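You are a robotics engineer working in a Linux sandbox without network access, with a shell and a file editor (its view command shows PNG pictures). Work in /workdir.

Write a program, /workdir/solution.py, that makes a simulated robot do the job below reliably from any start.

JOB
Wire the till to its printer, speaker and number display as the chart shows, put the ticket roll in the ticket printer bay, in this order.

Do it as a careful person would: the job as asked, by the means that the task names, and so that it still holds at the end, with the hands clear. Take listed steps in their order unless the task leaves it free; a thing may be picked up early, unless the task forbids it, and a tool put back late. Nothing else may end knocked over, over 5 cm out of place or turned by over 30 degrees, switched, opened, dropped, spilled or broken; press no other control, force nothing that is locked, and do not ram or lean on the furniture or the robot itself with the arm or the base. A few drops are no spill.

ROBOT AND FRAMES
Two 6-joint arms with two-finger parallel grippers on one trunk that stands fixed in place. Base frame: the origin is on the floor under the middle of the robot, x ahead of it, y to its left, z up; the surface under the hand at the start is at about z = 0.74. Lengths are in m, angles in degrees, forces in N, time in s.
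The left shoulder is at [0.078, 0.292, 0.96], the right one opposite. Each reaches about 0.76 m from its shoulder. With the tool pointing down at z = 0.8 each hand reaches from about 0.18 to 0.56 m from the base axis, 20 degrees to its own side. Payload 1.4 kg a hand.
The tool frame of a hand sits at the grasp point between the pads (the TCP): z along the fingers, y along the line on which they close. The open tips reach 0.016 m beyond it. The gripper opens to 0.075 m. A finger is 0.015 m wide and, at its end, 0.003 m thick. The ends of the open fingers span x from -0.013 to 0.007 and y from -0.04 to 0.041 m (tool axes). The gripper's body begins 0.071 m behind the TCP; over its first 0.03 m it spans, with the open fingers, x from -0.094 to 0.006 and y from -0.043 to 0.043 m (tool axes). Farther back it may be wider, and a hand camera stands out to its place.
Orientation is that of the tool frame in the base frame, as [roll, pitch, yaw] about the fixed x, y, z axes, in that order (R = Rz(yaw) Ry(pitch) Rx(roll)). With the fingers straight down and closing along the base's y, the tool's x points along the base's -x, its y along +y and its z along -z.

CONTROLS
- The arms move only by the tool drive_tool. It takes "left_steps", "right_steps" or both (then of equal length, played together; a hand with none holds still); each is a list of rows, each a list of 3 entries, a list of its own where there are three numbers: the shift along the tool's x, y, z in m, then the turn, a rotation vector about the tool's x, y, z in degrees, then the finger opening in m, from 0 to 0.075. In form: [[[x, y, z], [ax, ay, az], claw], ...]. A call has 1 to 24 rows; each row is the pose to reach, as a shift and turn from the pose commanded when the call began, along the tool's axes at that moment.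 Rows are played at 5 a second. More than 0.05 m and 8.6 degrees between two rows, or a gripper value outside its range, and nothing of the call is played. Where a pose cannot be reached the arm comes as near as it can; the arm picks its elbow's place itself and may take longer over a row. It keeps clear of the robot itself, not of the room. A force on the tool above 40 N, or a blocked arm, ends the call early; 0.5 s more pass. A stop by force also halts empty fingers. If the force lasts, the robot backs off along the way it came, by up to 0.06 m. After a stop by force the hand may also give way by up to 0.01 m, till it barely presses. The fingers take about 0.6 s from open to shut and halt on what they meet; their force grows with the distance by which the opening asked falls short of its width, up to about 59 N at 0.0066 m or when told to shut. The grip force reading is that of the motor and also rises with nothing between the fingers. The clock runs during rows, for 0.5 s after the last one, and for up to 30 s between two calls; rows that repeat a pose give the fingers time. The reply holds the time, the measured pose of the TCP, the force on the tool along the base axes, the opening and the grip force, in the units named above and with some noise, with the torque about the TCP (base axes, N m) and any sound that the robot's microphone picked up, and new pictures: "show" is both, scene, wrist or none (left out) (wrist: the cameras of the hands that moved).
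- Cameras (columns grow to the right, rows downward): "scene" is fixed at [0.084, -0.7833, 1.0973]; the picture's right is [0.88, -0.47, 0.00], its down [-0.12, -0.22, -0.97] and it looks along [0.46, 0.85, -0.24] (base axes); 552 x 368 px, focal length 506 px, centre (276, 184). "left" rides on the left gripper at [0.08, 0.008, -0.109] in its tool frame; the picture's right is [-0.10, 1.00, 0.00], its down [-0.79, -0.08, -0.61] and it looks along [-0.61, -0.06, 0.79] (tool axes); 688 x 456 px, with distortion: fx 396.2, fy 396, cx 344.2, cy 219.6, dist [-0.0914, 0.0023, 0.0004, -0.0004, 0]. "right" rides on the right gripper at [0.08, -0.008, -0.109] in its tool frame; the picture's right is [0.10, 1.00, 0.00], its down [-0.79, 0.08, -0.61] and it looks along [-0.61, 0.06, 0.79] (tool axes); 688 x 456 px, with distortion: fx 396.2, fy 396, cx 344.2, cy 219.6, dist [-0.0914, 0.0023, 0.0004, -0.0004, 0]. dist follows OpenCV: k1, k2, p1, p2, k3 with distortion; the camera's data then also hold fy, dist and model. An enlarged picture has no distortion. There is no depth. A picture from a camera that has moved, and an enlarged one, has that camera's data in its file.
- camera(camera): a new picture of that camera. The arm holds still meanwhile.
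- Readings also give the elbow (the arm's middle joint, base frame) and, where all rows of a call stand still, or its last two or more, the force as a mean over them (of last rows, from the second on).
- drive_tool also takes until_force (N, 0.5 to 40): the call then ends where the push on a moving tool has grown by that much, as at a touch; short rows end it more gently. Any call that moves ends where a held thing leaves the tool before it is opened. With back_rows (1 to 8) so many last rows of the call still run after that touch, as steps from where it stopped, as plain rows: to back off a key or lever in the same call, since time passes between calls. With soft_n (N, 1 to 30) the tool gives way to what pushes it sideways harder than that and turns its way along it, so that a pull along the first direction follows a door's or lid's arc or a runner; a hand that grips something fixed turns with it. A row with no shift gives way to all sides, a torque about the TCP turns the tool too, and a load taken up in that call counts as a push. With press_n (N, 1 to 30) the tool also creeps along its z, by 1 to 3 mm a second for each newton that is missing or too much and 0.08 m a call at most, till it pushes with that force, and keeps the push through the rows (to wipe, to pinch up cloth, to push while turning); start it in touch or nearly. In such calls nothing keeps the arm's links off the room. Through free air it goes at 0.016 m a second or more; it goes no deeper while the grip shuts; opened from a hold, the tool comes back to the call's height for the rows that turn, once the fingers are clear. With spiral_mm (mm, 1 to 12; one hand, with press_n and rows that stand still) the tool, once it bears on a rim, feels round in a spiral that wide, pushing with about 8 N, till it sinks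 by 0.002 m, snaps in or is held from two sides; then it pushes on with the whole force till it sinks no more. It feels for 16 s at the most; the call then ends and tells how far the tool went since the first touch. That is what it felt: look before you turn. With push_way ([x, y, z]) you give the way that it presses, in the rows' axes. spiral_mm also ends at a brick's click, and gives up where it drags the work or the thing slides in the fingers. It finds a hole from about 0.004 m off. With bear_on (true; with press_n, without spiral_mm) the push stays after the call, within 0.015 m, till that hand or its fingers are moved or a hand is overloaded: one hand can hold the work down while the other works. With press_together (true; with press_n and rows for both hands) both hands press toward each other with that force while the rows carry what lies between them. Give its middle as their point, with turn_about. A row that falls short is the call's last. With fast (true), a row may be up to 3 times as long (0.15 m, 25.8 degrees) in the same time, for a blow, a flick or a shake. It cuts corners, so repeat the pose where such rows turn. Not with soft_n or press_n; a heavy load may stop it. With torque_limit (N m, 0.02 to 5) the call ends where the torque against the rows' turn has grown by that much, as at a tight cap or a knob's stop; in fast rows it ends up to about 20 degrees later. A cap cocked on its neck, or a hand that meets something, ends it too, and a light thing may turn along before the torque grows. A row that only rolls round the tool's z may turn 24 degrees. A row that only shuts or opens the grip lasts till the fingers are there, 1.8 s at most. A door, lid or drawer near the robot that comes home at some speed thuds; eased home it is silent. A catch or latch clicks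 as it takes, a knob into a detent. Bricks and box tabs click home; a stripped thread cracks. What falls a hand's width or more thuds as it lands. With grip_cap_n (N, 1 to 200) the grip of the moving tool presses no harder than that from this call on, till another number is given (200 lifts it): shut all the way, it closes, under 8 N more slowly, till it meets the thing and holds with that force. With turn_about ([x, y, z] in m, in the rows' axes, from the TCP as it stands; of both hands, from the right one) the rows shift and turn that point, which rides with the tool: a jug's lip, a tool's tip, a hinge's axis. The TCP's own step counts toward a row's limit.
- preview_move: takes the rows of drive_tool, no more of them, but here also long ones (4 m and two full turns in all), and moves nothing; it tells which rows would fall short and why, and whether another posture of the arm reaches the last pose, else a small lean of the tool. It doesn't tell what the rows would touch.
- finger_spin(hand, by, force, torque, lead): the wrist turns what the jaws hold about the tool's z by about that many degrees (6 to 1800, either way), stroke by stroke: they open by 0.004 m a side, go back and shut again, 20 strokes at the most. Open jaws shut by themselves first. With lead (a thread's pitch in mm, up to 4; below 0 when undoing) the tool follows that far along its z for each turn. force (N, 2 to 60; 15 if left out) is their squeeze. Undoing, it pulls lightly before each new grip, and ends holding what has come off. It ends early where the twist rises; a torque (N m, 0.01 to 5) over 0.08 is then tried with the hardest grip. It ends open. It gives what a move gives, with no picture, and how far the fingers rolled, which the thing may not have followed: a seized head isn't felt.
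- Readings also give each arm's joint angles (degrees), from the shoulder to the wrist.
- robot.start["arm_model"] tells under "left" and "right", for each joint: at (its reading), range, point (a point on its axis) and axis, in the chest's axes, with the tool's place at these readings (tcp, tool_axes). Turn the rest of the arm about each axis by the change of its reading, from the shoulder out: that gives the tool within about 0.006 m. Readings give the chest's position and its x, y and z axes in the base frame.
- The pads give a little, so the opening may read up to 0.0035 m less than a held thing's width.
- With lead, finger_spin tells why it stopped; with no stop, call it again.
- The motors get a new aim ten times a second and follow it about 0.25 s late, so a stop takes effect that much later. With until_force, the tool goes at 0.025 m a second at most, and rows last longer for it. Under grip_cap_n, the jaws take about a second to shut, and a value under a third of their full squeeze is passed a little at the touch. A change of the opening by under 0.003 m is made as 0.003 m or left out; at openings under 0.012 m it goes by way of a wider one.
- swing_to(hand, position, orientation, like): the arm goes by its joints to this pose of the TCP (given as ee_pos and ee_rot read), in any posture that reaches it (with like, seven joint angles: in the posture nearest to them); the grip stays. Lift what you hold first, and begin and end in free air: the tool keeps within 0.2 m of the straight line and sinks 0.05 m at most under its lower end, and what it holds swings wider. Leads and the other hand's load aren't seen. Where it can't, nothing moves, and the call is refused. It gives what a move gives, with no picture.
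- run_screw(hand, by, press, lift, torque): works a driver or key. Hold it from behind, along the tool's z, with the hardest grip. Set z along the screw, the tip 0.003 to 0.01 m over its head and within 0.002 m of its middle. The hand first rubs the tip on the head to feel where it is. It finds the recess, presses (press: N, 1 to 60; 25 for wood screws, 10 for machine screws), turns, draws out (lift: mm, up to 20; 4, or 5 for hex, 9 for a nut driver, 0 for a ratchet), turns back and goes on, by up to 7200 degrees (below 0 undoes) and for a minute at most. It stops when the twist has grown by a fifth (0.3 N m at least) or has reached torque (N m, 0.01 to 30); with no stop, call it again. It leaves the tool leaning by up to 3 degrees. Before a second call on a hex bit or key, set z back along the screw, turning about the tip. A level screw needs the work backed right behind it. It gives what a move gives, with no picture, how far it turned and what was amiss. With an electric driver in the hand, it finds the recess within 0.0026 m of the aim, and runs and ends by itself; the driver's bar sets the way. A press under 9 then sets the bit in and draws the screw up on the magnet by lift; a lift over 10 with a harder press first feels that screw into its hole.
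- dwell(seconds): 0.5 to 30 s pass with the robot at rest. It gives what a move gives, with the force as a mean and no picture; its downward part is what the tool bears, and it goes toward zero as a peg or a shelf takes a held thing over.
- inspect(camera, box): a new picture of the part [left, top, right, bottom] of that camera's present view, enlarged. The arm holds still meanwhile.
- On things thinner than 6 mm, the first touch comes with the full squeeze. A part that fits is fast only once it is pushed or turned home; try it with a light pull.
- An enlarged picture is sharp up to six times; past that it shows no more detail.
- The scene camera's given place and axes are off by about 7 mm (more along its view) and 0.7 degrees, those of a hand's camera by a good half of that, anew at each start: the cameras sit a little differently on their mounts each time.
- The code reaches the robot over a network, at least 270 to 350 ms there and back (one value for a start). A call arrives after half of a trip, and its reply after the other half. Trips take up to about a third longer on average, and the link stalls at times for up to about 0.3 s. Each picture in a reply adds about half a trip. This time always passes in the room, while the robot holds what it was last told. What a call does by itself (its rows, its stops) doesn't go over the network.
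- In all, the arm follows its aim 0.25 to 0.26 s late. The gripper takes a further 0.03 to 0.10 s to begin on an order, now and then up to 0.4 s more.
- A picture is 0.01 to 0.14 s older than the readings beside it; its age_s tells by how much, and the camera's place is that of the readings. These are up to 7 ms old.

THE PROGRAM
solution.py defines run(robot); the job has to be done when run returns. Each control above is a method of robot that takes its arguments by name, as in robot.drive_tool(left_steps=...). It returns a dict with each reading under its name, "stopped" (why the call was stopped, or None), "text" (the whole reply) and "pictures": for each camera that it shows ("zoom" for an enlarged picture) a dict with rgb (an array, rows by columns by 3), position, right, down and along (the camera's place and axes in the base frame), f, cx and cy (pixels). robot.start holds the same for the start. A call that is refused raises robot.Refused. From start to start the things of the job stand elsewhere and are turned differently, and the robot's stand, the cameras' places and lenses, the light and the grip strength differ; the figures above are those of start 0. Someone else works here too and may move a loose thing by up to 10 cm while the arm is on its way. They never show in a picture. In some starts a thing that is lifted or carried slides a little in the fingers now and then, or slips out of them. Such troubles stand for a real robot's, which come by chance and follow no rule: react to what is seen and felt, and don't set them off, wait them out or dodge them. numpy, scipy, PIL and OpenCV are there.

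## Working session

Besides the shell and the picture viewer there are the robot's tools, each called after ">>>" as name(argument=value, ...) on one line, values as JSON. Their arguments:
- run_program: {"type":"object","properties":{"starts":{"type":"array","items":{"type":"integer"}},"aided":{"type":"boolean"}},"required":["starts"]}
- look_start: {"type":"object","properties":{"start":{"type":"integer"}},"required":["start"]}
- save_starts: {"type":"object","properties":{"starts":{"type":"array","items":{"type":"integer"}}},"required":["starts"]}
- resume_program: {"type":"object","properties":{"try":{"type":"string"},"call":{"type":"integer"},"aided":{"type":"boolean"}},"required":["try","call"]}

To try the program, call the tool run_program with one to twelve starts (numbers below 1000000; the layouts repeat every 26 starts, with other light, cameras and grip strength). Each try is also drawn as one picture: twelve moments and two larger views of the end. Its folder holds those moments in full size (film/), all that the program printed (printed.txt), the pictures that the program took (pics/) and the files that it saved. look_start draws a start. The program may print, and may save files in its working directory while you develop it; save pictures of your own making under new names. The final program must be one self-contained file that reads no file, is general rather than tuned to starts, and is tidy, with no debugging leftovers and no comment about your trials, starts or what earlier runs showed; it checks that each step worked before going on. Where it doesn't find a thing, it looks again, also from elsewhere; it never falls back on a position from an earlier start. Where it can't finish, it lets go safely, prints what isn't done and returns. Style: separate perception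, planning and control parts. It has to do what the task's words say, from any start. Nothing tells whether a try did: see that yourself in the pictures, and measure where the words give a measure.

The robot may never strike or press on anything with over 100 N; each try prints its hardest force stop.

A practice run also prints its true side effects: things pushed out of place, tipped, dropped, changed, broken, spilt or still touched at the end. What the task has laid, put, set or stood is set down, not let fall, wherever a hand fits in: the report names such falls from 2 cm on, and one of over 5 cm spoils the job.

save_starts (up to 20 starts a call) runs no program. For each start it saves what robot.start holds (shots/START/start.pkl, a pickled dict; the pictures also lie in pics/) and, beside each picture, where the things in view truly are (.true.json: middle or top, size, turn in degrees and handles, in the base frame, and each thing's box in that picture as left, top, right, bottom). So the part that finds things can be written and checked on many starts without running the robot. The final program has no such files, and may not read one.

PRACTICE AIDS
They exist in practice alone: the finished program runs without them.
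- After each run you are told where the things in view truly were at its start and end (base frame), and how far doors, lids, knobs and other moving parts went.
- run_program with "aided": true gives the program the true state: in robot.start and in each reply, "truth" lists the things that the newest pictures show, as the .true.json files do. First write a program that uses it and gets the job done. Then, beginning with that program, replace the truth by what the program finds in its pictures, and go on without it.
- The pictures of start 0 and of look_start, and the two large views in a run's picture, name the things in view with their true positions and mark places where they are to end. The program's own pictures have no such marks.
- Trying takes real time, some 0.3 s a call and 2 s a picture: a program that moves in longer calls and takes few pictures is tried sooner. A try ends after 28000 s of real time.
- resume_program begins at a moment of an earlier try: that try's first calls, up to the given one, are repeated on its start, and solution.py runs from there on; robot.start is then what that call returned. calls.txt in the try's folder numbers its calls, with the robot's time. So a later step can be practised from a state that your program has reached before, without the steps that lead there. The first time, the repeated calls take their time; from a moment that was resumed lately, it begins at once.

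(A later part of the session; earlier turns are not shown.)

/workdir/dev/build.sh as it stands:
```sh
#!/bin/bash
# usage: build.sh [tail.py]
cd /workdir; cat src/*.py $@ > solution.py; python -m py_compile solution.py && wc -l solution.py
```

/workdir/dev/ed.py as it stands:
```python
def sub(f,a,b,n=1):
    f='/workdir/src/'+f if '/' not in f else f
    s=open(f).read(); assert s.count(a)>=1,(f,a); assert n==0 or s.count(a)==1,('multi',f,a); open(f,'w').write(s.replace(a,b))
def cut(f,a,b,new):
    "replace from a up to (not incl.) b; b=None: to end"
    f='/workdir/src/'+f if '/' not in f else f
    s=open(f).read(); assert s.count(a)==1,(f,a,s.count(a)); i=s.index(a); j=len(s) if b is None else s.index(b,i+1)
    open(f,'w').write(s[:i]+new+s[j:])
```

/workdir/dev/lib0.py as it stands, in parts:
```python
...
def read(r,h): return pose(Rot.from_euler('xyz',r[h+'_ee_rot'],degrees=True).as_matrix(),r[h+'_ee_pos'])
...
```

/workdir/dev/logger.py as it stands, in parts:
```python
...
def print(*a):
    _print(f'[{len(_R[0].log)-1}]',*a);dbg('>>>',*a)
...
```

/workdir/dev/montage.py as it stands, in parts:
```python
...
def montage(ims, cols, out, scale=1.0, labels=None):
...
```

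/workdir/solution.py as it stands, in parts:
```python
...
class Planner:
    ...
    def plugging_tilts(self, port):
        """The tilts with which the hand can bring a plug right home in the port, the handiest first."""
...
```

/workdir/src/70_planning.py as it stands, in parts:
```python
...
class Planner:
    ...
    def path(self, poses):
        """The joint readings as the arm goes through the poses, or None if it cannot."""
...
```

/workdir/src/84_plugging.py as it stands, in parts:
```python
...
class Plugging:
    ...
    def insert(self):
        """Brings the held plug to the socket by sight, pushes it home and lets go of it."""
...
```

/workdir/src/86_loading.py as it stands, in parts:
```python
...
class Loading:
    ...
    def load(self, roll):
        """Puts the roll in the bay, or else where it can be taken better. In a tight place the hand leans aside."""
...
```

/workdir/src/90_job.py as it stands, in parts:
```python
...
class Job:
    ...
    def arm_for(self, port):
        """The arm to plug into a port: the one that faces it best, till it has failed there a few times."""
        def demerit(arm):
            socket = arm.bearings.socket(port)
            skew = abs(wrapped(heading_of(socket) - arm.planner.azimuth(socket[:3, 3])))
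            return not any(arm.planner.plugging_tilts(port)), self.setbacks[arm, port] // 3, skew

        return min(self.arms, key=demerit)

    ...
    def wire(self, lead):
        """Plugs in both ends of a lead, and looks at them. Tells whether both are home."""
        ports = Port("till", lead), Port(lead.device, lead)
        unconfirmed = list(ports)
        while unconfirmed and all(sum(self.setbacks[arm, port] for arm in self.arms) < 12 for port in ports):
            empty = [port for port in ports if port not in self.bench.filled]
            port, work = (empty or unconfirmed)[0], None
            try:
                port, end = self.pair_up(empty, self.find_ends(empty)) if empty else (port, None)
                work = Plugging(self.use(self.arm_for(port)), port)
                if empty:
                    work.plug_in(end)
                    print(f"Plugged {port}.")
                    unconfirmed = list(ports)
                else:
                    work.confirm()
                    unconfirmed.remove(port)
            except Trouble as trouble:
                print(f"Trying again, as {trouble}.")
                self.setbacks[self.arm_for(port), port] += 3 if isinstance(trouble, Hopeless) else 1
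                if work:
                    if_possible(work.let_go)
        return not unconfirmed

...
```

```bash
cd /workdir; cat src/84_plugging.py | sed -n 150,320p; ls runs/051_start1063/pics/*.png | sed 's/.*\///' | tail -40 | tr '\n' ' '; echo; ls runs/051_start1064/pics/*.png | wc -l; cat dev/montage.py
```

```text
            trailing, drawn = frame(None, (distance, 0, 3 * MM) - self.lead.middle), frame(None, (-0.03, 0, 0.02))
            if self.gets_to(place @ grip) and self.arm.way_to(place @ drawn @ grip):
                spot = self.spot_for(inverse(trailing) @ grip, distance)
                if spot is not None:
                    place = self.take_cable(place, grip)
                    self.grasp(place @ trailing)
                    self.arm.follow([place @ drawn @ grip], 0.008)
                    return self.lay_down(spot)
        raise Hopeless(f"the {self.arm.hand} hand cannot take the {self.lead.colour} plug")

    def hand_at(self, depth, aside=(0, 0)):
        """The hand's pose with the plug's point so deep in the socket."""
        return self.socket @ frame(None, (depth - self.lead.tip, *aside)) @ inverse(self.held)

    def offset(self):
        """Where the plug's point is in the socket's frame."""
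        return carry(inverse(self.socket) @ self.arm.pose @ self.held, self.lead.point)

    def sight(self, wide):
        """Looks at the plug in the fingers and at the socket's label behind it."""
        arm, width = self.arm, self.arm.reading("width")
        if not self.holding():
            raise Trouble(f"the {self.lead.colour} plug has left the fingers")
        if wide:
            self.bearings.glimpse(arm.look(), self.port, width, 7)
        picture = arm.look_closely(carry(arm.pose @ self.held, (0, 0, 0.01)))
        self.bearings.glimpse(picture, self.port, width, 3)
        held = held_plug(picture, self.lead, arm.pose, self.held, width)
        if held is None or apart(self.gripped, held, 0.03) > 6 * MM:
            raise Trouble(f"the {self.lead.colour} plug has slid in the fingers")
        self.held = held
        if self.planner.hand_room(self.hand_at(self.lead.tip), width) < 4 * MM:
            raise Trouble(f"the {self.lead.colour} plug is held too short to go home")

    def line_up(self, aside):
        """Holds the plug's point just before the socket, so far from its middle."""
        for _ in range(3):
            self.arm.follow([self.hand_at(-4 * MM, aside)], 0.01)
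            self.sight(wide=False)
            if np.linalg.norm(self.offset()[1:] - aside) < 1.2 * MM:
                return

    def push(self, depth, force, aside=(0, 0)):
        """Pushes along the socket, aiming at this depth. Tells whether the plug has snapped in."""
        self.arm.press(self.hand_at(depth, aside), carry(self.held, self.lead.point), force * self.socket[:3, 0])
        self.snapped = (self.snapped or "snap" in self.arm.sounds) and "pop" not in self.arm.sounds
        return self.snapped

    def enter(self, aside):
        """Slides the plug's tip into the socket. Tells whether it went in, rather than meeting the rim."""
        snapped = any(self.push(depth * MM, force, aside) for depth, force in ((2.5, 0), (5.5, 4), (10, 9)))
        return snapped or self.offset()[0] - 9 * GIVE > 0.54 * self.lead.tip

    def push_home(self):
        """Pushes harder and harder till one push after the snap, then eases off. Tells whether it has snapped."""
        home = self.lead.tip + 1 * MM
        for force in range(12, 28, 3):
            last = self.snapped
            self.push(home + (force - 9) * GIVE, force)
            if last and self.snapped or self.arm.reading("force") @ self.socket[:3, 0] < -25:
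                break
        return self.push(max(home, self.offset()[0] - force * GIVE), 2.5)

    def back_out(self):
        """Draws the held plug back from the socket, unless it sits deep in it. Tells whether it has come free."""
        depth = self.offset()[0]
        if depth > self.lead.tip:
            return False
        try:
            self.push(min(depth, -8 * MM), 0)
        except Trouble:
            return False
        return self.offset()[0] < -3 * MM

    def leave_plug(self):
        self.release()
        self.planner.bench.filled.add(self.port)
        self.arm.follow([shifted(self.arm.pose, 0.03 * UP - 0.02 * self.socket[:3, 0])], 0.02)

    def insert(self):
        """Brings the held plug to the socket by sight, pushes it home and lets go of it."""
        self.arm.go(self.hand_at(-0.02), 0.025)
        self.sight(wide=True)
        for attempt, aside in enumerate(ASIDES, 1):
            self.line_up(aside)
            if (self.enter(aside) or attempt == len(ASIDES)) and self.push_home():
                return self.leave_plug()
            if not self.back_out():
                return self.take_anew()
            self.sight(wide=True)
        raise Trouble(f"the {self.lead.colour} plug does not go home")

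    def plug_in(self, end):
        """Brings the loose end to lie well, takes its plug and pushes it home."""
        self.prepare()
        missed = False
        for _ in range(6):
            seen = self.look_over(end)
            if seen is None or missed and np.linalg.norm(seen.middle - end.middle) < 0.015:
                end, missed = self.tug(seen or end), False
                continue
            self.arm.set_fingers(PLUG_OPENING)
            grip = self.plugging_grip(seen.plug)
            if grip is not None and self.pick(seen.plug, grip):
                return self.insert()
            laid = self.relay(seen.plug) if grip is None else None
            end, missed = laid or seen, laid is None
        raise Trouble(f"the {self.lead.colour} plug cannot be brought to lie well")

    def examine(self, slack):
        """How far the plug is seen to stand out of its socket; a view that shows it within the slack settles it."""
        seen = []
        for swing in np.array([0, 30, -30]) * DEG:
            picture = self.arm.look_at(carry(self.socket, self.lead.middle), 0.21, [heading_of(self.socket) + swing])
            out = stands_out(picture, self.lead, self.socket) if picture else None
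            if out is not None and out < slack:
                return 0.0
            seen += [] if out is None else [out]
        return min(seen) if len(seen) > 1 else 0.0

    def push_again(self, out):
        """Takes a plug that stands so far out of its socket and pushes it home."""
        self.planner.bench.filled.discard(self.port)
        if out == np.inf:
            raise Trouble(f"the {self.lead.colour} plug is not in the {self.port.device}")
        try:
            self.prepare()
            grip, plug = self.grips[0], self.socket @ frame(None, (-out, 0, 0))
            self.arm.go(shifted(plug @ grip, 0.03 * UP - 0.02 * self.socket[:3, 0]))
            self.arm.follow([plug @ grip], 0.008)
        finally:
            self.planner.bench.filled.add(self.port)
        self.grasp(plug)
        if self.holding():
            self.push_home()
        self.leave_plug()

    def take_anew(self):
        """Lets go of a plug that sits in the socket but was not heard to snap in, and pushes it with a fresh grip."""
        self.leave_plug()
        self.push_again(self.examine(SLACKS[0]))

    def confirm(self):
        """Looks whether the plug is right home, and pushes it again if it seems to stand out."""
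        for slack in SLACKS:
            out = self.examine(slack)
            if out == 0:
                return
            self.push_again(out)
        self.planner.bench.filled.discard(self.port)
        raise Trouble(f"the {self.lead.colour} plug is not home in the {self.port.device}")

    def let_go(self):
        """After trouble: sees to a plug left in the socket, or lays down what is held. The fingers end open."""
        arm = self.arm
        in_hand = self.held is not None and arm.reading("width") > 1 * MM
        try:
            if self.held is not None and np.linalg.norm(self.offset()) < 0.03:
                if not (in_hand and self.back_out()):
                    return self.take_anew()
                arm.follow([shifted(arm.pose, -0.012 * self.socket[:3, 0])])
            if in_hand and arm.pose[2, 3] > TABLE_Z + 0.03:
                spot = self.spot_for(inverse(self.held))
                self.lay_down(self.planner.staging_spots(self.port, 0.0)[0] if spot is None else spot)
        finally:
            self.release()
            if arm.pose[2, 3] < TABLE_Z + 0.07:
                arm.follow([shifted(arm.pose, HOVER * UP)], 0.02)
253_right.png 261_right.png 266_right.png 268_right.png 275_right.png 276_zoom.png 278_zoom.png 280_zoom.png 293_right.png 296_right.png 300_right.png 308_right.png 313_right.png 315_right.png 322_right.png 323_zoom.png 325_zoom.png 338_right.png 341_right.png 346_left.png 350_left.png 354_left.png 356_left.png 358_left.png 367_left.png 371_left.png 373_left.png 375_left.png 380_left.png 384_left.png 386_left.png 388_left.png 395_left.png 401_right.png 406_left.png 411_right.png 414_right.png 417_right.png 421_right.png 426_left.png 
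110
import sys, cv2, numpy as np
def montage(ims, cols, out, scale=1.0, labels=None):
    ims=[cv2.imread(i) if isinstance(i,str) else i for i in ims]
    ims=[cv2.resize(i,None,fx=scale,fy=scale,interpolation=cv2.INTER_AREA if scale<1 else cv2.INTER_CUBIC) for i in ims]
    h=max(i.shape[0] for i in ims); w=max(i.shape[1] for i in ims)
    rows=(len(ims)+cols-1)//cols
    M=np.zeros((rows*h,cols*w,3),np.uint8)
    for k,i in enumerate(ims):
        r,c=divmod(k,cols); 
        i=i.copy()
        if labels: cv2.putText(i,str(labels[k]),(5,20),0,0.6,(0,255,255),2)
        M[r*h:r*h+i.shape[0],c*w:c*w+i.shape[1]]=i
    cv2.imwrite(out,M)
if __name__=='__main__':
    out=sys.argv[1]; cols=int(sys.argv[2]); scale=float(sys.argv[3])
    fs=sys.argv[4:]
    montage(fs,cols,out,scale,[f.split('/')[-1][:-4] if 'shots' not in f else f.split('/')[1] for f in fs])
```

```bash
cd /workdir; cat src/80_control.py
```

```text
# ======================================================================================
# Control: one arm
# ======================================================================================

class Trouble(Exception):
    """A step did not work."""


class Hopeless(Trouble):
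    """A step is not worth trying again with the same hand."""


class Stalled(Trouble):
    """The arm has come to rest short of its command."""


# N m for each radian by which a joint trails its command.
STIFFNESS = np.array([300.0, 300.0, 300.0, 13.0, 13.0, 13.0])


class Arm:
    """Moves one hand, in true poses, and looks through its camera."""

    def __init__(self, robot, hand, row, bench):
        self.robot, self.hand = robot, hand
        self.kinematics = Kinematics(robot.start, hand)
        self.bearings = Bearings(self.kinematics, row)
        self.planner = Planner(self.bearings, bench)
        self.opening, self.cargo, self.reply, self.sounds = OPEN, np.zeros((0, 3)), None, ""
        self.note(robot.start)
        self.aim, self.moves_since_stop = self.bearings.read, np.inf
        self.lens = self.take_in(robot.start["pictures"][hand])
        self.lens_on_tool = inverse(self.bearings.read) @ self.lens.read_pose

    def call(self, control, **arguments):
        try:
            return getattr(self.robot, control)(**arguments)
        except self.robot.Refused as refusal:
            raise Trouble(f"the robot refused: {refusal}") from refusal

    def note(self, reply):
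        self.reply = reply
        axes = Rotation.from_euler("xyz", self.reading("ee_rot"), degrees=True).as_matrix()
        joints = np.radians(self.reading("joint angles"))[self.kinematics.moving]
        self.bearings.note_reading(frame(axes, self.reading("ee_pos")), joints)

    def reading(self, name):
        return self.reply[f"{self.hand}_{name}"]

    @property
    def pose(self):
        return self.bearings.tool()

    def rows(self, aims):
        steps = [gap(self.aim, aim) for aim in aims]
        return {f"{self.hand}_steps": [[s[:3].tolist(), np.degrees(s[3:]).tolist(), self.opening] for s in steps]}

    def aim_for(self, joints):
        return self.bearings.slip @ self.kinematics.chain(joints)[0]

    def lag(self):
        """How far each joint trails its command."""
        joints = self.kinematics.solve(inverse(self.bearings.slip) @ self.aim, self.bearings.joints)
        return np.zeros(6) if joints is None else joints - self.bearings.joints

    def strained(self):
        """Whether the hand is farther from its command than friction accounts for."""
        return apart(self.bearings.read, self.aim, 0.2) > 8 * MM

    def play(self, aims, **options):
        """Commands these poses, as they would read, one a row."""
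        aims, self.sounds = through(self.aim, aims, 0.048, 8.3 * DEG), ""
        for first in range(0, len(aims), 24):
            part = aims[first:first + 24]
            self.note(self.call("drive_tool", **self.rows(part), **options))
            self.aim = part[-1]
            self.sounds += " ".join(line for line in self.reply["text"].splitlines() if line.startswith("heard"))
            hitch = self.reply["stopped"] or ("it fell short" if "out of reach" in self.reply["text"] else None)
            if hitch:
                self.note(self.call("dwell", seconds=1.0))
                self.aim, self.moves_since_stop = self.bearings.read, 0
                kind = Stalled if "blocked" in hitch or not self.reply["stopped"] else Trouble
                raise kind(f"the {self.hand} arm did not get there: {hitch}")

    def follow(self, corners, stride=0.04):
        """Goes through the poses in straight lines.

        A stop leaves the robot's own command known only roughly; it is averaged from where the next moves end.
        """
        path = self.planner.path(through(self.pose, corners, stride))
        if path is None:
            raise Trouble(f"the {self.hand} arm cannot reach")
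        lag = 0.0 if self.strained() else 0.5 * self.lag()
        self.play([self.aim_for(joints + lag) for joints in path + path[-1:]])
        self.moves_since_stop += 1
        self.aim = nudged(self.aim, gap(self.aim, self.bearings.read) / self.moves_since_stop)

    def ease_down(self, pose):
        """Goes down to a pose at the table, so slowly at the last that a touch stays gentle."""
        self.follow([shifted(pose, height * MM * UP) for height in (8, 6, 4, 2, 0)], 0.012)

    def way_to(self, goal, then=()):
        """Corner poses of a free way to the goal from which the arm can go on through further poses; or None."""
        outside = np.vstack([hand_points(round(self.reading("width"), 3)), self.cargo])
        for corners in itertools.islice(self.planner.routes(goal, outside), 3):
            path = self.planner.path(through(self.pose, [*corners, *then]))
            if path is None:
                continue
            picked = np.unique(np.linspace(0, len(path) - 1, 16).round().astype(int))
            verdict = self.call("preview_move", **self.rows([self.aim_for(path[i]) for i in picked]))["text"]
            if "fall short" not in verdict:
                return corners
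            if "no clear posture" in verdict:
                break
        return None

    def go(self, goal, stride=0.04):
        corners = self.way_to(goal)
        if corners is None:
            raise Trouble(f"no free way for the {self.hand} hand")
        self.follow(corners, stride)

    def go_to_any(self, goals):
        """Goes to the first of the poses that has a free way. Tells whether there was one."""
        corners = next(filter(None, map(self.way_to, itertools.islice(goals, 8))), None)
        if corners:
            self.follow(corners)
        return bool(corners)

    def press(self, pose, point, force):
        """Goes to the pose, bearing with a force (base axes) at a point of the hand.

        The joints are springs, so each is commanded beyond its place by as much as its share of the
        force bends it. The hand then keeps its place and its tilt while it pushes.
        """
        joints = self.planner.joints(pose)
        if joints is None:
            raise Trouble(f"the {self.hand} arm cannot reach")
        force = force @ pose[:3, :3]
        bent = joints + np.r_[force, np.cross(point, force)] @ self.kinematics.motion(joints)[1] / STIFFNESS
        ramp = np.linspace(self.bearings.joints + self.lag(), bent, 5)[1:]
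        with suppress(Stalled):
            self.play([self.aim_for(each) for each in (*ramp, bent)])

    def park(self):
        goals = list(self.planner.parkings())
        if all(apart(goal, self.pose) > 0.04 for goal in goals) and not self.go_to_any(goals):
            raise Trouble(f"the {self.hand} hand has no way to its resting place")

    def set_fingers(self, opening):
        if opening != self.opening:
            self.opening = opening
            with suppress(Stalled):
                self.play([self.aim] * 3)

    def look(self):
        """A picture from the hand's camera, taken again if the hand had not yet come to rest."""
        for _ in range(3):
            before = self.bearings.read
            self.play([self.aim], show="wrist")
            if apart(before, self.bearings.read) < 1.5 * MM:
                break
        return self.take_in(self.reply["pictures"][self.hand])

    def look_closely(self, point, times=3.0):
        """An enlarged picture round a point."""
        half = self.lens.size / times / 2
        pixel = self.lens.pixels(point, self.bearings.mounted(self.lens_on_tool))
        middle = np.clip(pixel, half, self.lens.size - half)
        box = np.round(np.r_[middle - half, middle + half]).astype(int).tolist()
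        return self.take_in(self.call("inspect", camera=self.hand, box=box)["pictures"]["zoom"])

    def look_at(self, target, distance, headings=()):
        """A picture of a place on the table, or None if the hand cannot get a view of it."""
        if not self.go_to_any(self.planner.views(target, distance, headings)):
            return None
        self.set_fingers(OPEN)
        return self.look()

    def makes_out(self, port, *station):
        """Whether the hand gets to such a view of a port and sees the marks of its device there."""
        return self.go_to_any(self.planner.face_views(port, *station)) \
            and sum(mark[0] == port.device for mark in self.look().marks) >= 5

    def study(self, port):
        """Measures where a port's device stands, from close by."""
        device, bearings = port.device, self.bearings
        self.set_fingers(OPEN)
        for side in (0, 0, 0.04, -0.04, 0.09, -0.09):
            known = device in bearings.studied or self.makes_out(port, 0.14, 0.1, 10 * DEG, side)
            if (known or device in bearings.found) and self.makes_out(port, 0.1, 0.07, 35 * DEG, side / 4):
                bearings.studied.add(device)
                return self.find_fingertips()
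            bearings.forget(device)
        raise Trouble(f"the {self.hand} hand cannot make out the {device}")

    def find_fingertips(self):
        """Makes sure that the camera has seen both fingertips, by holding them before the light till."""
        for height, lead in itertools.product((0.09, 0.1), LEADS):
            if len(self.bearings.tips_seen) < 2 \
                    and self.go_to_any(self.planner.face_views(Port("till", lead), 0.09, height, 35 * DEG)):
                self.look()

    def survey(self, lead, target, distance, headings=()):
        """The loose ends of a lead that show in a view of a place. Also notes where all the leads lie."""
        picture, bench = self.look_at(target, distance, headings), self.planner.bench
        if picture is None:
            return []
        bench.clutter = {each: lead_points(picture, each) for each in LEADS}
        return loose_ends(picture, lead, self.bearings, bench.filled)

    def take_in(self, data):
        picture = Picture(data)
        picture.marks = self.bearings.observe(picture, self.reading("width"))
        return picture
```

```bash
cd /workdir; python - <<'E'
import sys,json,glob,cv2,numpy as np
sys.path.insert(0,'dev')
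from montage import montage
# which pictures of 1064 come between the green and the red lead
for f in sorted(glob.glob('runs/051_start1064/pics/*.json')):
    n=int(f.split('/')[-1][:3])
    if 200<n<345:
        d=json.load(open(f)); print(f.split('/')[-1][:-5],np.round(d['position'],3).tolist(),end=' | ')
P='runs/051_start1063/pics/'
montage([P+n+'.png' for n in ('278_zoom','280_zoom','293_right','341_right','338_right','417_right')],3,'dev/m0.png',0.75,['278','280','293','341','338','417'])
E
```

```text
202_zoom [0.354, 0.108, 0.819] | 218_left [0.376, 0.11, 0.937] | 223_right [0.376, -0.033, 0.937] | 227_right [0.38, -0.031, 0.935] | 230_right [0.38, -0.031, 0.935] | 233_right [0.303, -0.032, 0.931] | 237_right [0.298, -0.035, 0.932] | 240_right [0.298, 0.007, 0.933] | 243_right [0.297, -0.074, 0.93] | 246_right [0.297, 0.058, 0.933] | 250_right [0.297, -0.123, 0.93] | 255_right [0.38, -0.034, 0.937] | 258_right [0.38, -0.031, 0.935] | 261_right [0.38, -0.03, 0.936] | 265_right [0.301, -0.032, 0.932] | 268_right [0.297, -0.034, 0.931] | 271_right [0.296, 0.008, 0.932] | 274_right [0.298, -0.074, 0.931] | 278_right [0.296, 0.058, 0.932] | 281_right [0.297, -0.123, 0.93] | 286_right [0.379, -0.031, 0.936] | 290_right [0.379, -0.031, 0.936] | 293_right [0.379, -0.031, 0.936] | 296_right [0.3, -0.033, 0.93] | 299_right [0.297, -0.034, 0.932] | 302_right [0.295, 0.007, 0.932] | 306_right [0.297, -0.073, 0.93] | 309_right [0.296, 0.056, 0.932] | 312_right [0.297, -0.124, 0.929] | 319_left [0.374, -0.021, 0.936] | 320_left [0.374, -0.021, 0.936] | 323_left [0.236, 0.189, 1.031] | 329_right [0.233, -0.17, 1.025] | 335_left [0.133, 0.188, 1.032] | 340_right [0.296, -0.168, 0.93] | 343_right [0.307, -0.17, 0.853] | 
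```

View /workdir/dev/m0.png

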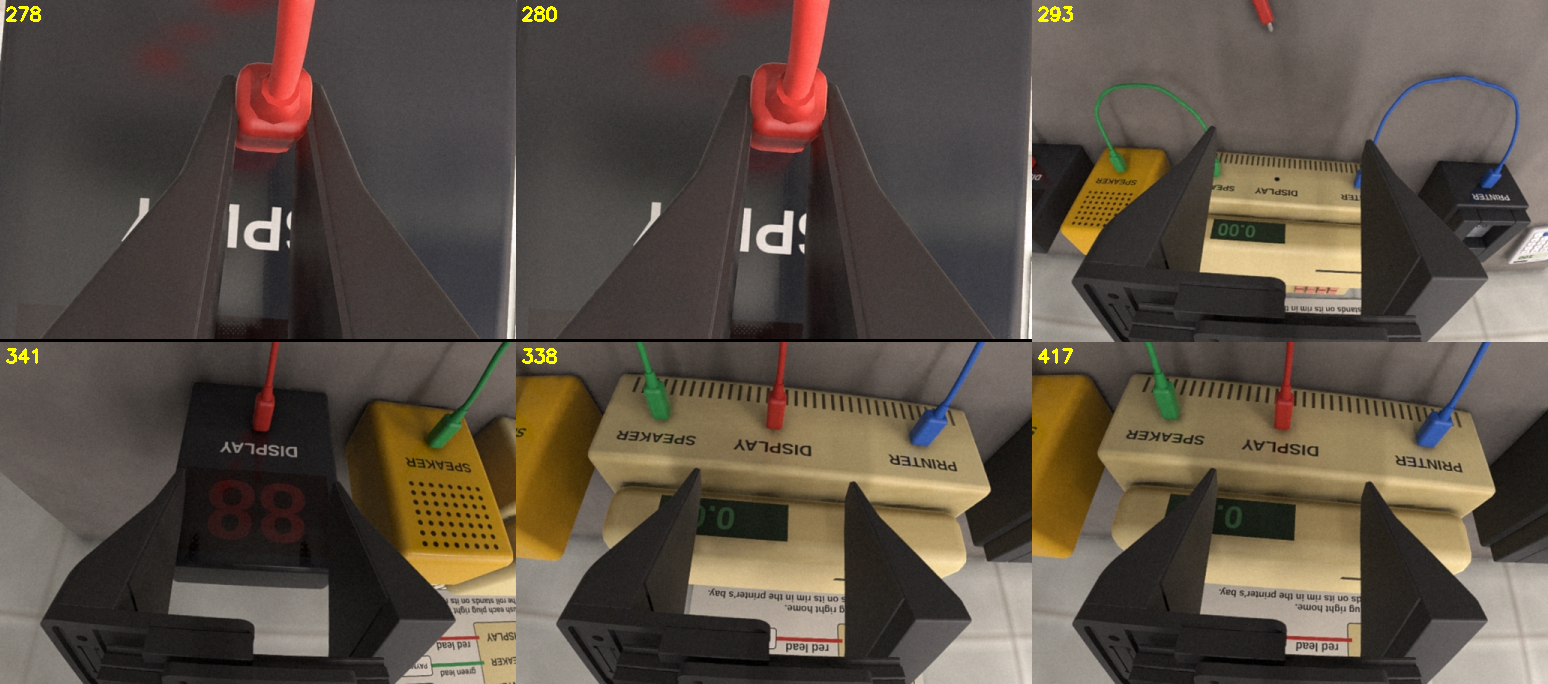

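```bash
cd /workdir; python dev/montage.py dev/m0.png 3 0.75 $(for n in 223_right 230_right 233_right 237_right 246_right 319_left; do echo runs/051_start1064/pics/$n.png; done); sed -n 1,60p src/84_plugging.py | grep -A14 "def prepare"; grep -A32 "^def stands_out" src/50_outlines.py; grep -n "SLACKS =" src/*.py
```

```text
    def prepare(self):
        """Measures the socket and finds the grips with which the hand can bring a plug right home in it."""
        def brings_home(grip):
            return self.arm.way_to(self.socket @ frame(None, (-0.035, 0, 0)) @ grip, then=[self.socket @ grip])
def stands_out(picture, lead, socket):
    """How far a plug stands out of a socket: infinitely if none is there, None if the picture does not tell.

    A picture tells little of a plug's distance, so it is taken to be where the line of sight meets the socket's axis.
    """
    def fit(out):
        return fit_plug(picture, lead, socket, SEATED_SPREAD, 4 * MM, nudged(socket, (-out, 0, 0, 0, 0, 0)))

    plug, share = max(map(fit, (0, 6 * MM, 12 * MM)), key=lambda entry: entry[1])
    if share > 0.65:
        place = carry(inverse(socket) @ plug, lead.middle)
        sight = place - carry(inverse(socket), picture.pose[:3, 3])
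        return lead.middle[0] - place[0] + sight[0] * (sight[1:] @ place[1:]) / (sight[1:] @ sight[1:])
    body = carry(socket, np.mgrid[-26:-11:2, -6:7:2, 0:1].T.reshape(1, -1, 3) * MM)
    return np.inf if (picture.sample(tinted(picture, lead.colour), picture.pixels(body)) > 0.15).mean() < 0.2 else None


def held_plug(picture, lead, tool, held, opening):
    """The pose of a plug in the fingers, in the tool frame, sought round the last known one; or None."""
    def fit(step):
        pose, share = fit_plug(picture, lead, last, HELD_SPREAD, 2.5 * MM, nudged(last, step), (tool, opening))
        return share - 0.04 * np.linalg.norm(gap(last, pose) / HELD_SPREAD), pose

    last = tool @ held
    score, pose = fit(np.zeros(6))
    if score < 0.75:
        slips = itertools.product((-5 * MM, 0, 5 * MM), (-3 * MM, 0, 3 * MM), (-12 * DEG, 0, 12 * DEG))
        score, pose = max((fit((x, 0, z, 0, pitch, 0)) for x, z, pitch in slips), key=lambda entry: entry[0])
    return inverse(tool) @ pose if score > 0.55 else None
src/84_plugging.py:12:SLACKS = np.array([1.8, 3.0, 4.5]) * MM
```

View /workdir/dev/m0.png

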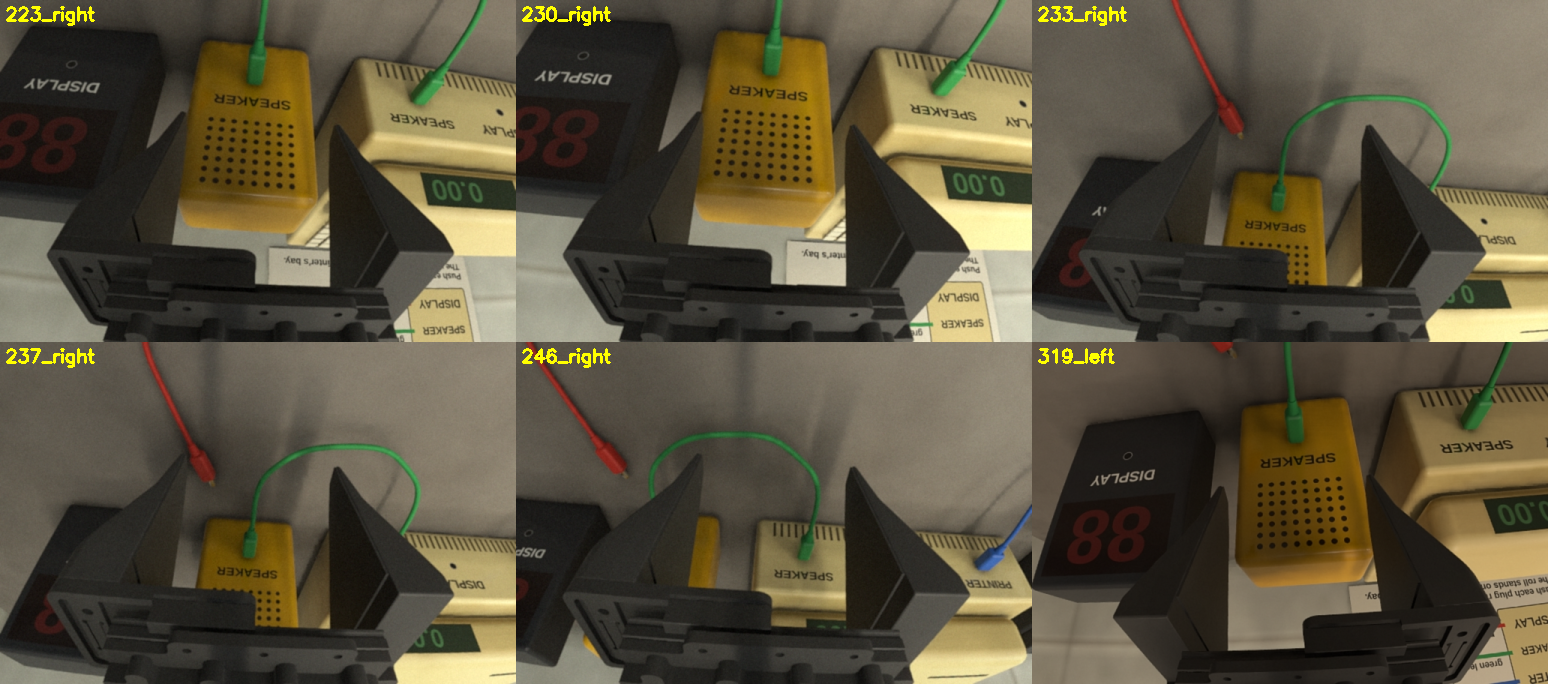

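```bash
cd /workdir; cat src/40_world.py
```

```text
# ======================================================================================
# Perception: where the devices and the hands truly are
# ======================================================================================

def match_fingertip(picture, tool, side, opening, reach):
    """Seeks a finger's end against a lighter ground; gives its tip in the tool frame and its pixel."""
    corners = finger_end(side, opening)
    outline = picture.pixels(carry(tool, corners))
    tip = corners[:4].mean(axis=0)
    expected = picture.pixels(carry(tool, tip))
    scale = picture.focal[0] * MM / np.linalg.norm(tip - CAMERA_AT)
    low, size = np.round(expected - np.array([8, 4]) * scale), np.round(np.array([16, 13]) * scale).astype(int)
    model = np.ones(size[::-1] * 4, np.float32)
    hull = cv2.convexHull(np.round((((outline - low) + 0.5) * 4 - 0.5) * 16).astype(np.int32))
    cv2.fillConvexPoly(model, hull, 0.0, shift=4)
    model = cv2.GaussianBlur(cv2.resize(model, tuple(size.tolist()), interpolation=cv2.INTER_AREA), (0, 0), 0.7)
    pad = int(reach * scale)
    grid = np.stack(np.meshgrid(*[np.arange(-pad, n + pad) for n in size]), axis=-1) + low
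    found = peak(cv2.matchTemplate(picture.sample(picture.rgb.max(axis=2), grid), model, cv2.TM_CCOEFF_NORMED))
    if found is None or found[1] < 0.9:
        return None
    return tip, expected + found[0] - pad


def yellowness(picture):
    """How yellow each pixel is, with the colour cast taken out, and how bright against the whole picture."""
    rgb = cv2.GaussianBlur(picture.rgb, (0, 0), 1.5) + 1
    cast = np.median(rgb / rgb.mean(axis=2, keepdims=True), axis=(0, 1))
    rgb = rgb / cast
    brightness = rgb.max(axis=2)
    return (rgb[..., :2].min(axis=2) - rgb[..., 2]) / (brightness + 10), brightness / np.median(brightness)


def find_row(pictures):
    """Rough pose of the row of devices: where the cream, yellow and black boxes fit the colours best."""
    maps = []
    for picture in pictures:
        yellow, bright = yellowness(picture)
        cream, gold, dark = (yellow > 0.13) & (yellow < 0.47), yellow >= 0.47, (bright < 0.62) & (yellow < 0.13)
        grey = ~(cream | gold | dark)
        black = 0.5 * dark - 0.7 * grey
        looks = {"till": 1.0 * cream - grey, "speaker": 2.0 * gold - grey, "printer": black, "display": black}
        maps.append({d: cv2.GaussianBlur(m.astype(np.float32), (0, 0), 3) for d, m in looks.items()})
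    inner = {}
    for device, boxes in SOLIDS.items():
        box = np.add(boxes[0], np.tile([0.012, -0.012], 3))
        counts = (4, 4, 2) if device == "till" else (2, 2, 3)
        lines = [np.linspace(box[2 * i], box[2 * i + 1], n) for i, n in enumerate(counts)]
        inner[device] = np.array(list(itertools.product(*lines))) + (0, ROW[device], 0)

    def best(xs, ys, headings):
        places = np.array([(x, y, 0) for x in xs for y in ys])
        results = []
        for heading in headings:
            score = np.zeros(len(places))
            for (picture, looks), device in itertools.product(zip(pictures, maps), DEVICES):
                points = places[:, None] + carry(level_frame(0, 0, heading), inner[device])
                pixels = picture.pixels(points)
                seen = picture.holds(pixels) & ((points - picture.pose[:3, 3]) @ picture.pose[:3, 2] > 0.05)
                score += (picture.sample(looks[device], pixels) * seen).sum(axis=1)
            results.append((score.max(), *places[score.argmax(), :2], heading))
        return max(results)

    _, x, y, heading = best(np.arange(0.2, 0.8, 0.025), np.arange(-0.6, 0.6, 0.025), np.arange(-72, 73, 8) * DEG)
    near = np.linspace(-1, 1, 9)
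    _, x, y, heading = best(x + 0.03 * near, y + 0.03 * near, heading + 10 * DEG * near)
    return level_frame(x, y, heading)


class Bearings:
    """One hand's estimate of where the devices stand, and of how it and its camera differ from their readings.

    An iterated Kalman filter over the devices' places, the joints' steady offsets, their play, which
    changes as the arm moves, and the error of the camera's mount. An offset of the first joint only
    turns all that this hand sees and does alike, so it is left at zero.
    """
    SPREADS = {"offset": np.array([0.01, 1.5, 1.5, 3.5, 1.5, 1.5]) * DEG,
               "play": np.array([0.28, 0.15, 0.15, 0.25, 0.25, 0.35]) * DEG,
               "mount": np.array([7 * MM, 5 * MM, 8 * MM, 0.5 * DEG, 0.5 * DEG, 0.5 * DEG]),
               **{device: np.array([0.03, 0.04, 8 * DEG]) for device in DEVICES}}

    def __init__(self, kinematics, row):
        self.kinematics, self.row = kinematics, row
        ends = np.cumsum([len(s) for s in self.SPREADS.values()])
        self.part = {name: np.arange(end - len(s), end) for (name, s), end in zip(self.SPREADS.items(), ends)}
        self.state = np.zeros(ends[-1])
        self.covariance = np.diag(np.concatenate(list(self.SPREADS.values())) ** 2)
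        self.joints = self.read = self.slip = None
        self.found, self.studied, self.tips_seen = set(), set(), set()
        for device in DEVICES:
            self.forget(device)

    def expect(self, device, pose):
        """Forgets what is known of a device, but for a rough place."""
        self.state[self.part[device]] = (*pose[:2, 3], heading_of(pose))
        self.blend(device, 0.0, self.SPREADS[device])
        self.found.discard(device)
        self.studied.discard(device)

    def forget(self, device):
        """Expects a device only in its rough place in the row, going by another one that has been found."""
        other = next((d for d in DEVICES[::-1] if d != device and d in self.found), None)
        row = self.row if other is None else self.device(other) @ frame(None, (0, -ROW[other], 0))
        self.expect(device, row @ frame(None, (0, ROW[device], 0)))

    def learn_from(self, other):
        for device in other.found - self.found:
            self.expect(device, other.device(device))

    def blend(self, name, keep, spread):
        """Keeps a share of what is known about a part of the state and adds fresh uncertainty."""
        part, keep = self.part[name], np.broadcast_to(keep, len(spread))
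        self.covariance[part] *= keep[:, None]
        self.covariance[:, part] *= keep
        self.covariance[part, part] += np.square(spread)

    def note_reading(self, read, joints):
        if self.joints is not None:
            keep = np.exp(-np.abs(joints - self.joints) / (0.5 * DEG))
            self.state[self.part["play"]] *= keep
            self.blend("play", keep, self.SPREADS["play"] * np.sqrt(1 - keep ** 2))
        self.read, self.joints = read, joints
        self.slip = read @ inverse(self.kinematics.chain(joints)[0])

    def device(self, name, state=None):
        return level_frame(*(self.state if state is None else state)[self.part[name]])

    def socket(self, port):
        """Frame at the mouth of a socket, x pointing into it."""
        area = FACES[port.device].sockets[port.lead.device]
        return self.device(port.device) @ frame(None, face_points(np.add(area[:2], area[2:]) / 2, SOCKET_PROUD))

    def seat(self):
        """The roll's pose in the printer's bay."""
        return self.device("printer") @ frame(None, ROLL_SEAT)

    def clearance(self, points):
        """Distance of each point from the nearest device; negative inside one."""
        distances = []
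        for device, boxes in SOLIDS.items():
            local = carry(inverse(self.device(device)), points)
            distances += [box_distance(local, box) for box in boxes]
        return np.min(distances, axis=0)

    def hides(self, eye, points):
        """Whether a device stands between the eye and each point."""
        return self.clearance(np.linspace(eye + 0 * points, points, 60)).min(axis=0) < 0

    def joint_errors(self, state=None):
        state = self.state if state is None else state
        return state[self.part["offset"]] + state[self.part["play"]]

    def tool(self, state=None):
        """Where the hand truly is."""
        return self.slip @ self.kinematics.chain(self.joints + self.joint_errors(state))[0]

    def mounted(self, on_tool, state=None):
        """Where a camera truly is that is said to sit thus on the tool."""
        state = self.state if state is None else state
        pivot = frame(None, CAMERA_AT)
        return self.tool(state) @ nudged(pivot, state[self.part["mount"]]) @ inverse(pivot) @ on_tool

    def camera(self, picture, state=None):
        return self.mounted(inverse(self.read) @ picture.read_pose, state)

    def solve(self, picture, sightings, noise, start):
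        """The state and covariance that best explain sightings (owner, point, pixel), and who agrees."""
        owners = np.array([s[0] for s in sightings])
        points, pixels = (np.array([s[i] for s in sightings]) for i in (1, 2))
        noise = np.where(owners == "tool", 2 * noise, noise)[:, None]
        active = np.concatenate([part for name, part in self.part.items() if name not in DEVICES or name in owners])
        state = start.copy()

        def misfit(values):
            trial = state.copy()
            trial[active] = values
            placed = np.empty_like(points)
            for owner in set(owners):
                pose = self.tool(trial) if owner == "tool" else self.device(owner, trial)
                placed[owners == owner] = carry(pose, points[owners == owner])
            return ((picture.pixels(placed, self.camera(picture, trial)) - pixels) / noise).ravel()

        prior = np.linalg.inv(self.covariance)
        for tolerance in (100, 30, 10, 4, 2.5, 2.5):
            error, slope = jacobian(misfit, state[active])
            distance = np.linalg.norm(error.reshape(-1, 2), axis=1)
            weight = np.repeat(1 / (1 + (distance / tolerance) ** 2) ** 2, 2)
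            information, pull = prior.copy(), prior @ (state - self.state)
            information[np.ix_(active, active)] += slope.T @ (slope * weight[:, None])
            pull[active] += slope.T @ (weight * error)
            state -= np.linalg.solve(information, pull)
        return state, np.linalg.inv(information), distance < 4

    def doubts(self, picture):
        """For each device, how far it may be from where this camera expects it."""
        def places(state):
            view = inverse(self.camera(picture, state))
            return np.concatenate([carry(view @ self.device(d, state), (0, 0, SOCKET_V * MM)) for d in DEVICES])

        slopes = np.split(jacobian(places, self.state)[1], len(DEVICES))
        return {d: np.sqrt(np.linalg.eigvalsh(s @ self.covariance @ s.T)[-1]) for d, s in zip(DEVICES, slopes)}

    def search(self, picture, device):
        """Sightings of a device's labels, sought widely and at several distances."""
        best = []
        for depth, twist in itertools.product(np.arange(-0.06, 0.061, 0.02), (-8 * DEG, 0, 8 * DEG)):
            pose = nudged(self.device(device), (depth, 0, 0, 0, 0, twist))
            found = [match_area(picture, device, pose, area, 60, 0.6) for area in FACES[device].landmarks]
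            found = [f for f in found if f and f[2] > 0.66]
            best = max(best, found, key=lambda group: sum(f[2] - 0.5 for f in group))
        return [(device, *f[:2]) for f in best]

    def sightings(self, picture, state, device, areas, reach, least_score, least_scale):
        pose = self.device(device, state)
        matches = [match_area(picture, device, pose, area, reach, least_scale) for area in areas]
        return [(device, *match[:2]) for match in matches if match and match[2] > least_score]

    def fingertips(self, picture, opening):
        if opening < OPEN - 0.5 * MM or not picture.lens.any():
            return []
        reaches = {side: 3 if side in self.tips_seen else 16 for side in (-1, 1)}
        tips = [match_fingertip(picture, self.tool(), side, OPEN, reach) for side, reach in reaches.items()]
        return [("tool", *tip) for tip in tips if tip]

    def observe(self, picture, opening):
        """Takes in a picture of the hand's camera and sets its pose. Gives the marks that it confirmed."""
        self.blend("till", 1.0, np.array([0.3 * MM, 0.3 * MM, 0.05 * DEG]))
        state = self.state
        picture.pose = self.camera(picture)
        noise = 0.25 if picture.lens.any() else 0.4
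        tips, doubts, rough = self.fingertips(picture, opening), self.doubts(picture), []
        for device in DEVICES:
            if doubts[device] < 6 * MM:
                rough += self.sightings(picture, state, device, FACES[device].landmarks, 16, 0.66, 0.6)
            elif picture.lens.any():
                rough += self.search(picture, device)
        sure = {device for device in DEVICES if doubts[device] < 2 * MM}
        if rough:
            state = self.solve(picture, tips + rough, 1.5 * picture.focal[0] / 400, state)[0]
        for reach, slack in ((3.4, 3), (1.6, 1)):
            picture.pose, seen = self.camera(picture, state), list(tips)
            for device in sure | {s[0] for s in rough}:
                letters = self.sightings(picture, state, device, FACES[device].letters, reach, 0.8, 1.1)
                if len(letters) >= 5 or device in sure:
                    seen += letters + self.sightings(picture, state, device, FACES[device].marks, reach, 0.8, 1.1)
            if not seen:
                picture.pose = self.camera(picture)
                return []
            state, covariance, agree = self.solve(picture, seen, noise * slack, state)
        self.state, self.covariance = state, (covariance + covariance.T) / 2
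        picture.pose = self.camera(picture)
        seen = [s for s, ok in zip(seen, agree) if ok]
        self.tips_seen |= {np.sign(s[1][1]) for s in seen if s[0] == "tool"}
        self.found |= {device for device in DEVICES if sum(s[0] == device for s in seen) >= 5}
        return [s for s in seen if s[0] != "tool"]

    def glimpse(self, picture, port, opening, reach):
        """Takes in what shows of a socket's label between the shut fingers. Tells whether it was made out."""
        device, pose, to_tool = port.device, self.device(port.device), inverse(self.tool())
        area = FACES[device].sockets[port.lead.device]
        places = (area[0] + area[2]) / 2 + np.arange(-20, 20, 0.5)
        rows = LABEL_V - 7, LABEL_V + 6.5
        free = [past_fingers(carry(to_tool @ pose, face_points(np.c_[places, np.full(len(places), v)])),
                             carry(to_tool, picture.pose[:3, 3]), opening, 0.7 * MM) for v in rows]
        places = places[free[0] & free[1]]
        if len(places) < 10:
            return False
        match = match_glimpse(picture, device, pose, (places[0], rows[0], places[-1], rows[1]), reach)
        if match is None or match[2] < 0.85:
            return False
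        self.state, self.covariance, _ = self.solve(picture, [(device, *match[:2])], 0.5, self.state)
        picture.pose = self.camera(picture)
        return True

    def read_bay(self, picture):
        """Takes in the word on the floor of the printer's bay. Tells whether it was made out."""
        self.blend("printer", 1.0, np.array([2 * MM, 2 * MM, 0.5 * DEG]))
        state = self.state
        for areas, reach in ((FACES["bay"].landmarks, 14), (FACES["bay"].letters, 2.5)):
            picture.pose, floor = self.camera(picture, state), self.device("printer", state) @ BAY_FLOOR
            matches = [match_area(picture, "bay", floor, area, reach) for area in areas]
            seen = [("printer", carry(BAY_FLOOR, match[0]), match[1]) for match in matches if match and match[2] > 0.7]
            if 2 * len(seen) <= len(areas):
                picture.pose = self.camera(picture)
                return False
            state, covariance, _ = self.solve(picture, seen, 0.4, state)
        self.state, self.covariance = state, (covariance + covariance.T) / 2
        picture.pose = self.camera(picture)
        return True
```

```bash
cd /workdir; python - <<'E'
exec(open('dev/ed.py').read())
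sub('90_job.py','''        """The arm to plug into a port: the one that faces it best, till it has failed there a few times."""
''','''        """The arm to work at a port: the one that faces it best, till it has failed there a few times.

        A plug hides its socket, so a filled port goes to an arm that has measured the device before.
        """
''')
sub('90_job.py','''            return not any(arm.planner.plugging_tilts(port)), self.setbacks[arm, port] // 3, skew
''','''            stranger = port in self.bench.filled and port.device not in arm.bearings.studied
            return not any(arm.planner.plugging_tilts(port)), self.setbacks[arm, port] // 3, stranger, skew
''')
E
dev/build.sh; python dev/lint.py; sed -n 14,50p src/84_plugging.py; grep -n "studied" src/*.py
rm -rf keep/src_052; cp -r src keep/src_052; cp solution.py keep/final_052.py
```

```text
2347 solution.py
longish match_area 33
longish find_row 33
undefined set()

class Plugging:
    """One hand's work on the plug for one port."""

    def __init__(self, arm, port):
        self.arm, self.port, self.lead = arm, port, port.lead
        self.planner, self.bearings = arm.planner, arm.bearings
        self.held, self.gripped, self.snapped = None, None, False
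        self.grips, self.used_spots = [], []

    @property
    def socket(self):
        return self.bearings.socket(self.port)

    def holding(self):
        return self.arm.opening == 0 and -4 * MM < self.arm.reading("width") - self.lead.width < 1.5 * MM

    def sightings(self, end, views):
        """What shows of a loose end, where it lies or has slid to, in views given as (behind, away, swing)."""
        def distance(other):
            return np.linalg.norm(other.middle - end.middle)

        for behind, away, swing in views:
            target = carry(level_frame(*end.middle[:2], end.heading), (-behind, 0, self.lead.height / 2))
            seen = self.arm.survey(self.lead, target, away, [end.heading + swing * DEG])
            yield from sorted((other for other in seen if distance(other) < 0.08), key=distance)

    def look_over(self, end):
        """The loose end as seen from close by, or None if its plug does not lie flat and in full view."""
        views = (0, 0.2, 0), (0, 0.24, 35), (0, 0.24, -35)
        return next((seen for seen in self.sightings(end, views) if seen.plug is not None), None)

    def trace(self, end):
        """The course of the cable behind a loose end."""
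        views = (0.05, 0.3, 0), (0.08, 0.33, 35), (0.0, 0.33, -35)
        course = next((seen.course for seen in self.sightings(end, views) if len(seen.course) >= 4), None)
        if course is None:
src/40_world.py:91:        self.found, self.studied, self.tips_seen = set(), set(), set()
src/40_world.py:100:        self.studied.discard(device)
src/80_control.py:192:            known = device in bearings.studied or self.makes_out(port, 0.14, 0.1, 10 * DEG, side)
src/80_control.py:194:                bearings.studied.add(device)
src/90_job.py:39:            stranger = port in self.bench.filled and port.device not in arm.bearings.studied
src/90_job.py:129:                if "printer" not in self.use(work.arm).bearings.studied:
```

```bash
cd /workdir; python - <<'E'
exec(open('dev/ed.py').read())
sub('90_job.py','''                self.setbacks[self.arm_for(port), port] += 3 if isinstance(trouble, Hopeless) else 1
''','''                arm = work.arm if work else self.arm_for(port)
                self.setbacks[arm, port] += 3 if isinstance(trouble, Hopeless) else 1
''')
E
dev/build.sh; python dev/lint.py; rm -rf keep/src_052; cp -r src keep/src_052; cp solution.py keep/final_052.py; diff keep/final_049.py solution.py
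```

```text
2348 solution.py
longish match_area 33
longish find_row 33
undefined set()
2226c2226,2229
<         """The arm to plug into a port: the one that faces it best, till it has failed there a few times."""
---
>         """The arm to work at a port: the one that faces it best, till it has failed there a few times.
> 
>         A plug hides its socket, so a filled port goes to an arm that has measured the device before.
>         """
2230c2233,2234
<             return not any(arm.planner.plugging_tilts(port)), self.setbacks[arm, port] // 3, skew
---
>             stranger = port in self.bench.filled and port.device not in arm.bearings.studied
>             return not any(arm.planner.plugging_tilts(port)), self.setbacks[arm, port] // 3, stranger, skew
2280c2284,2285
<                 self.setbacks[self.arm_for(port), port] += 3 if isinstance(trouble, Hopeless) else 1
---
>                 arm = work.arm if work else self.arm_for(port)
>                 self.setbacks[arm, port] += 3 if isinstance(trouble, Hopeless) else 1
```

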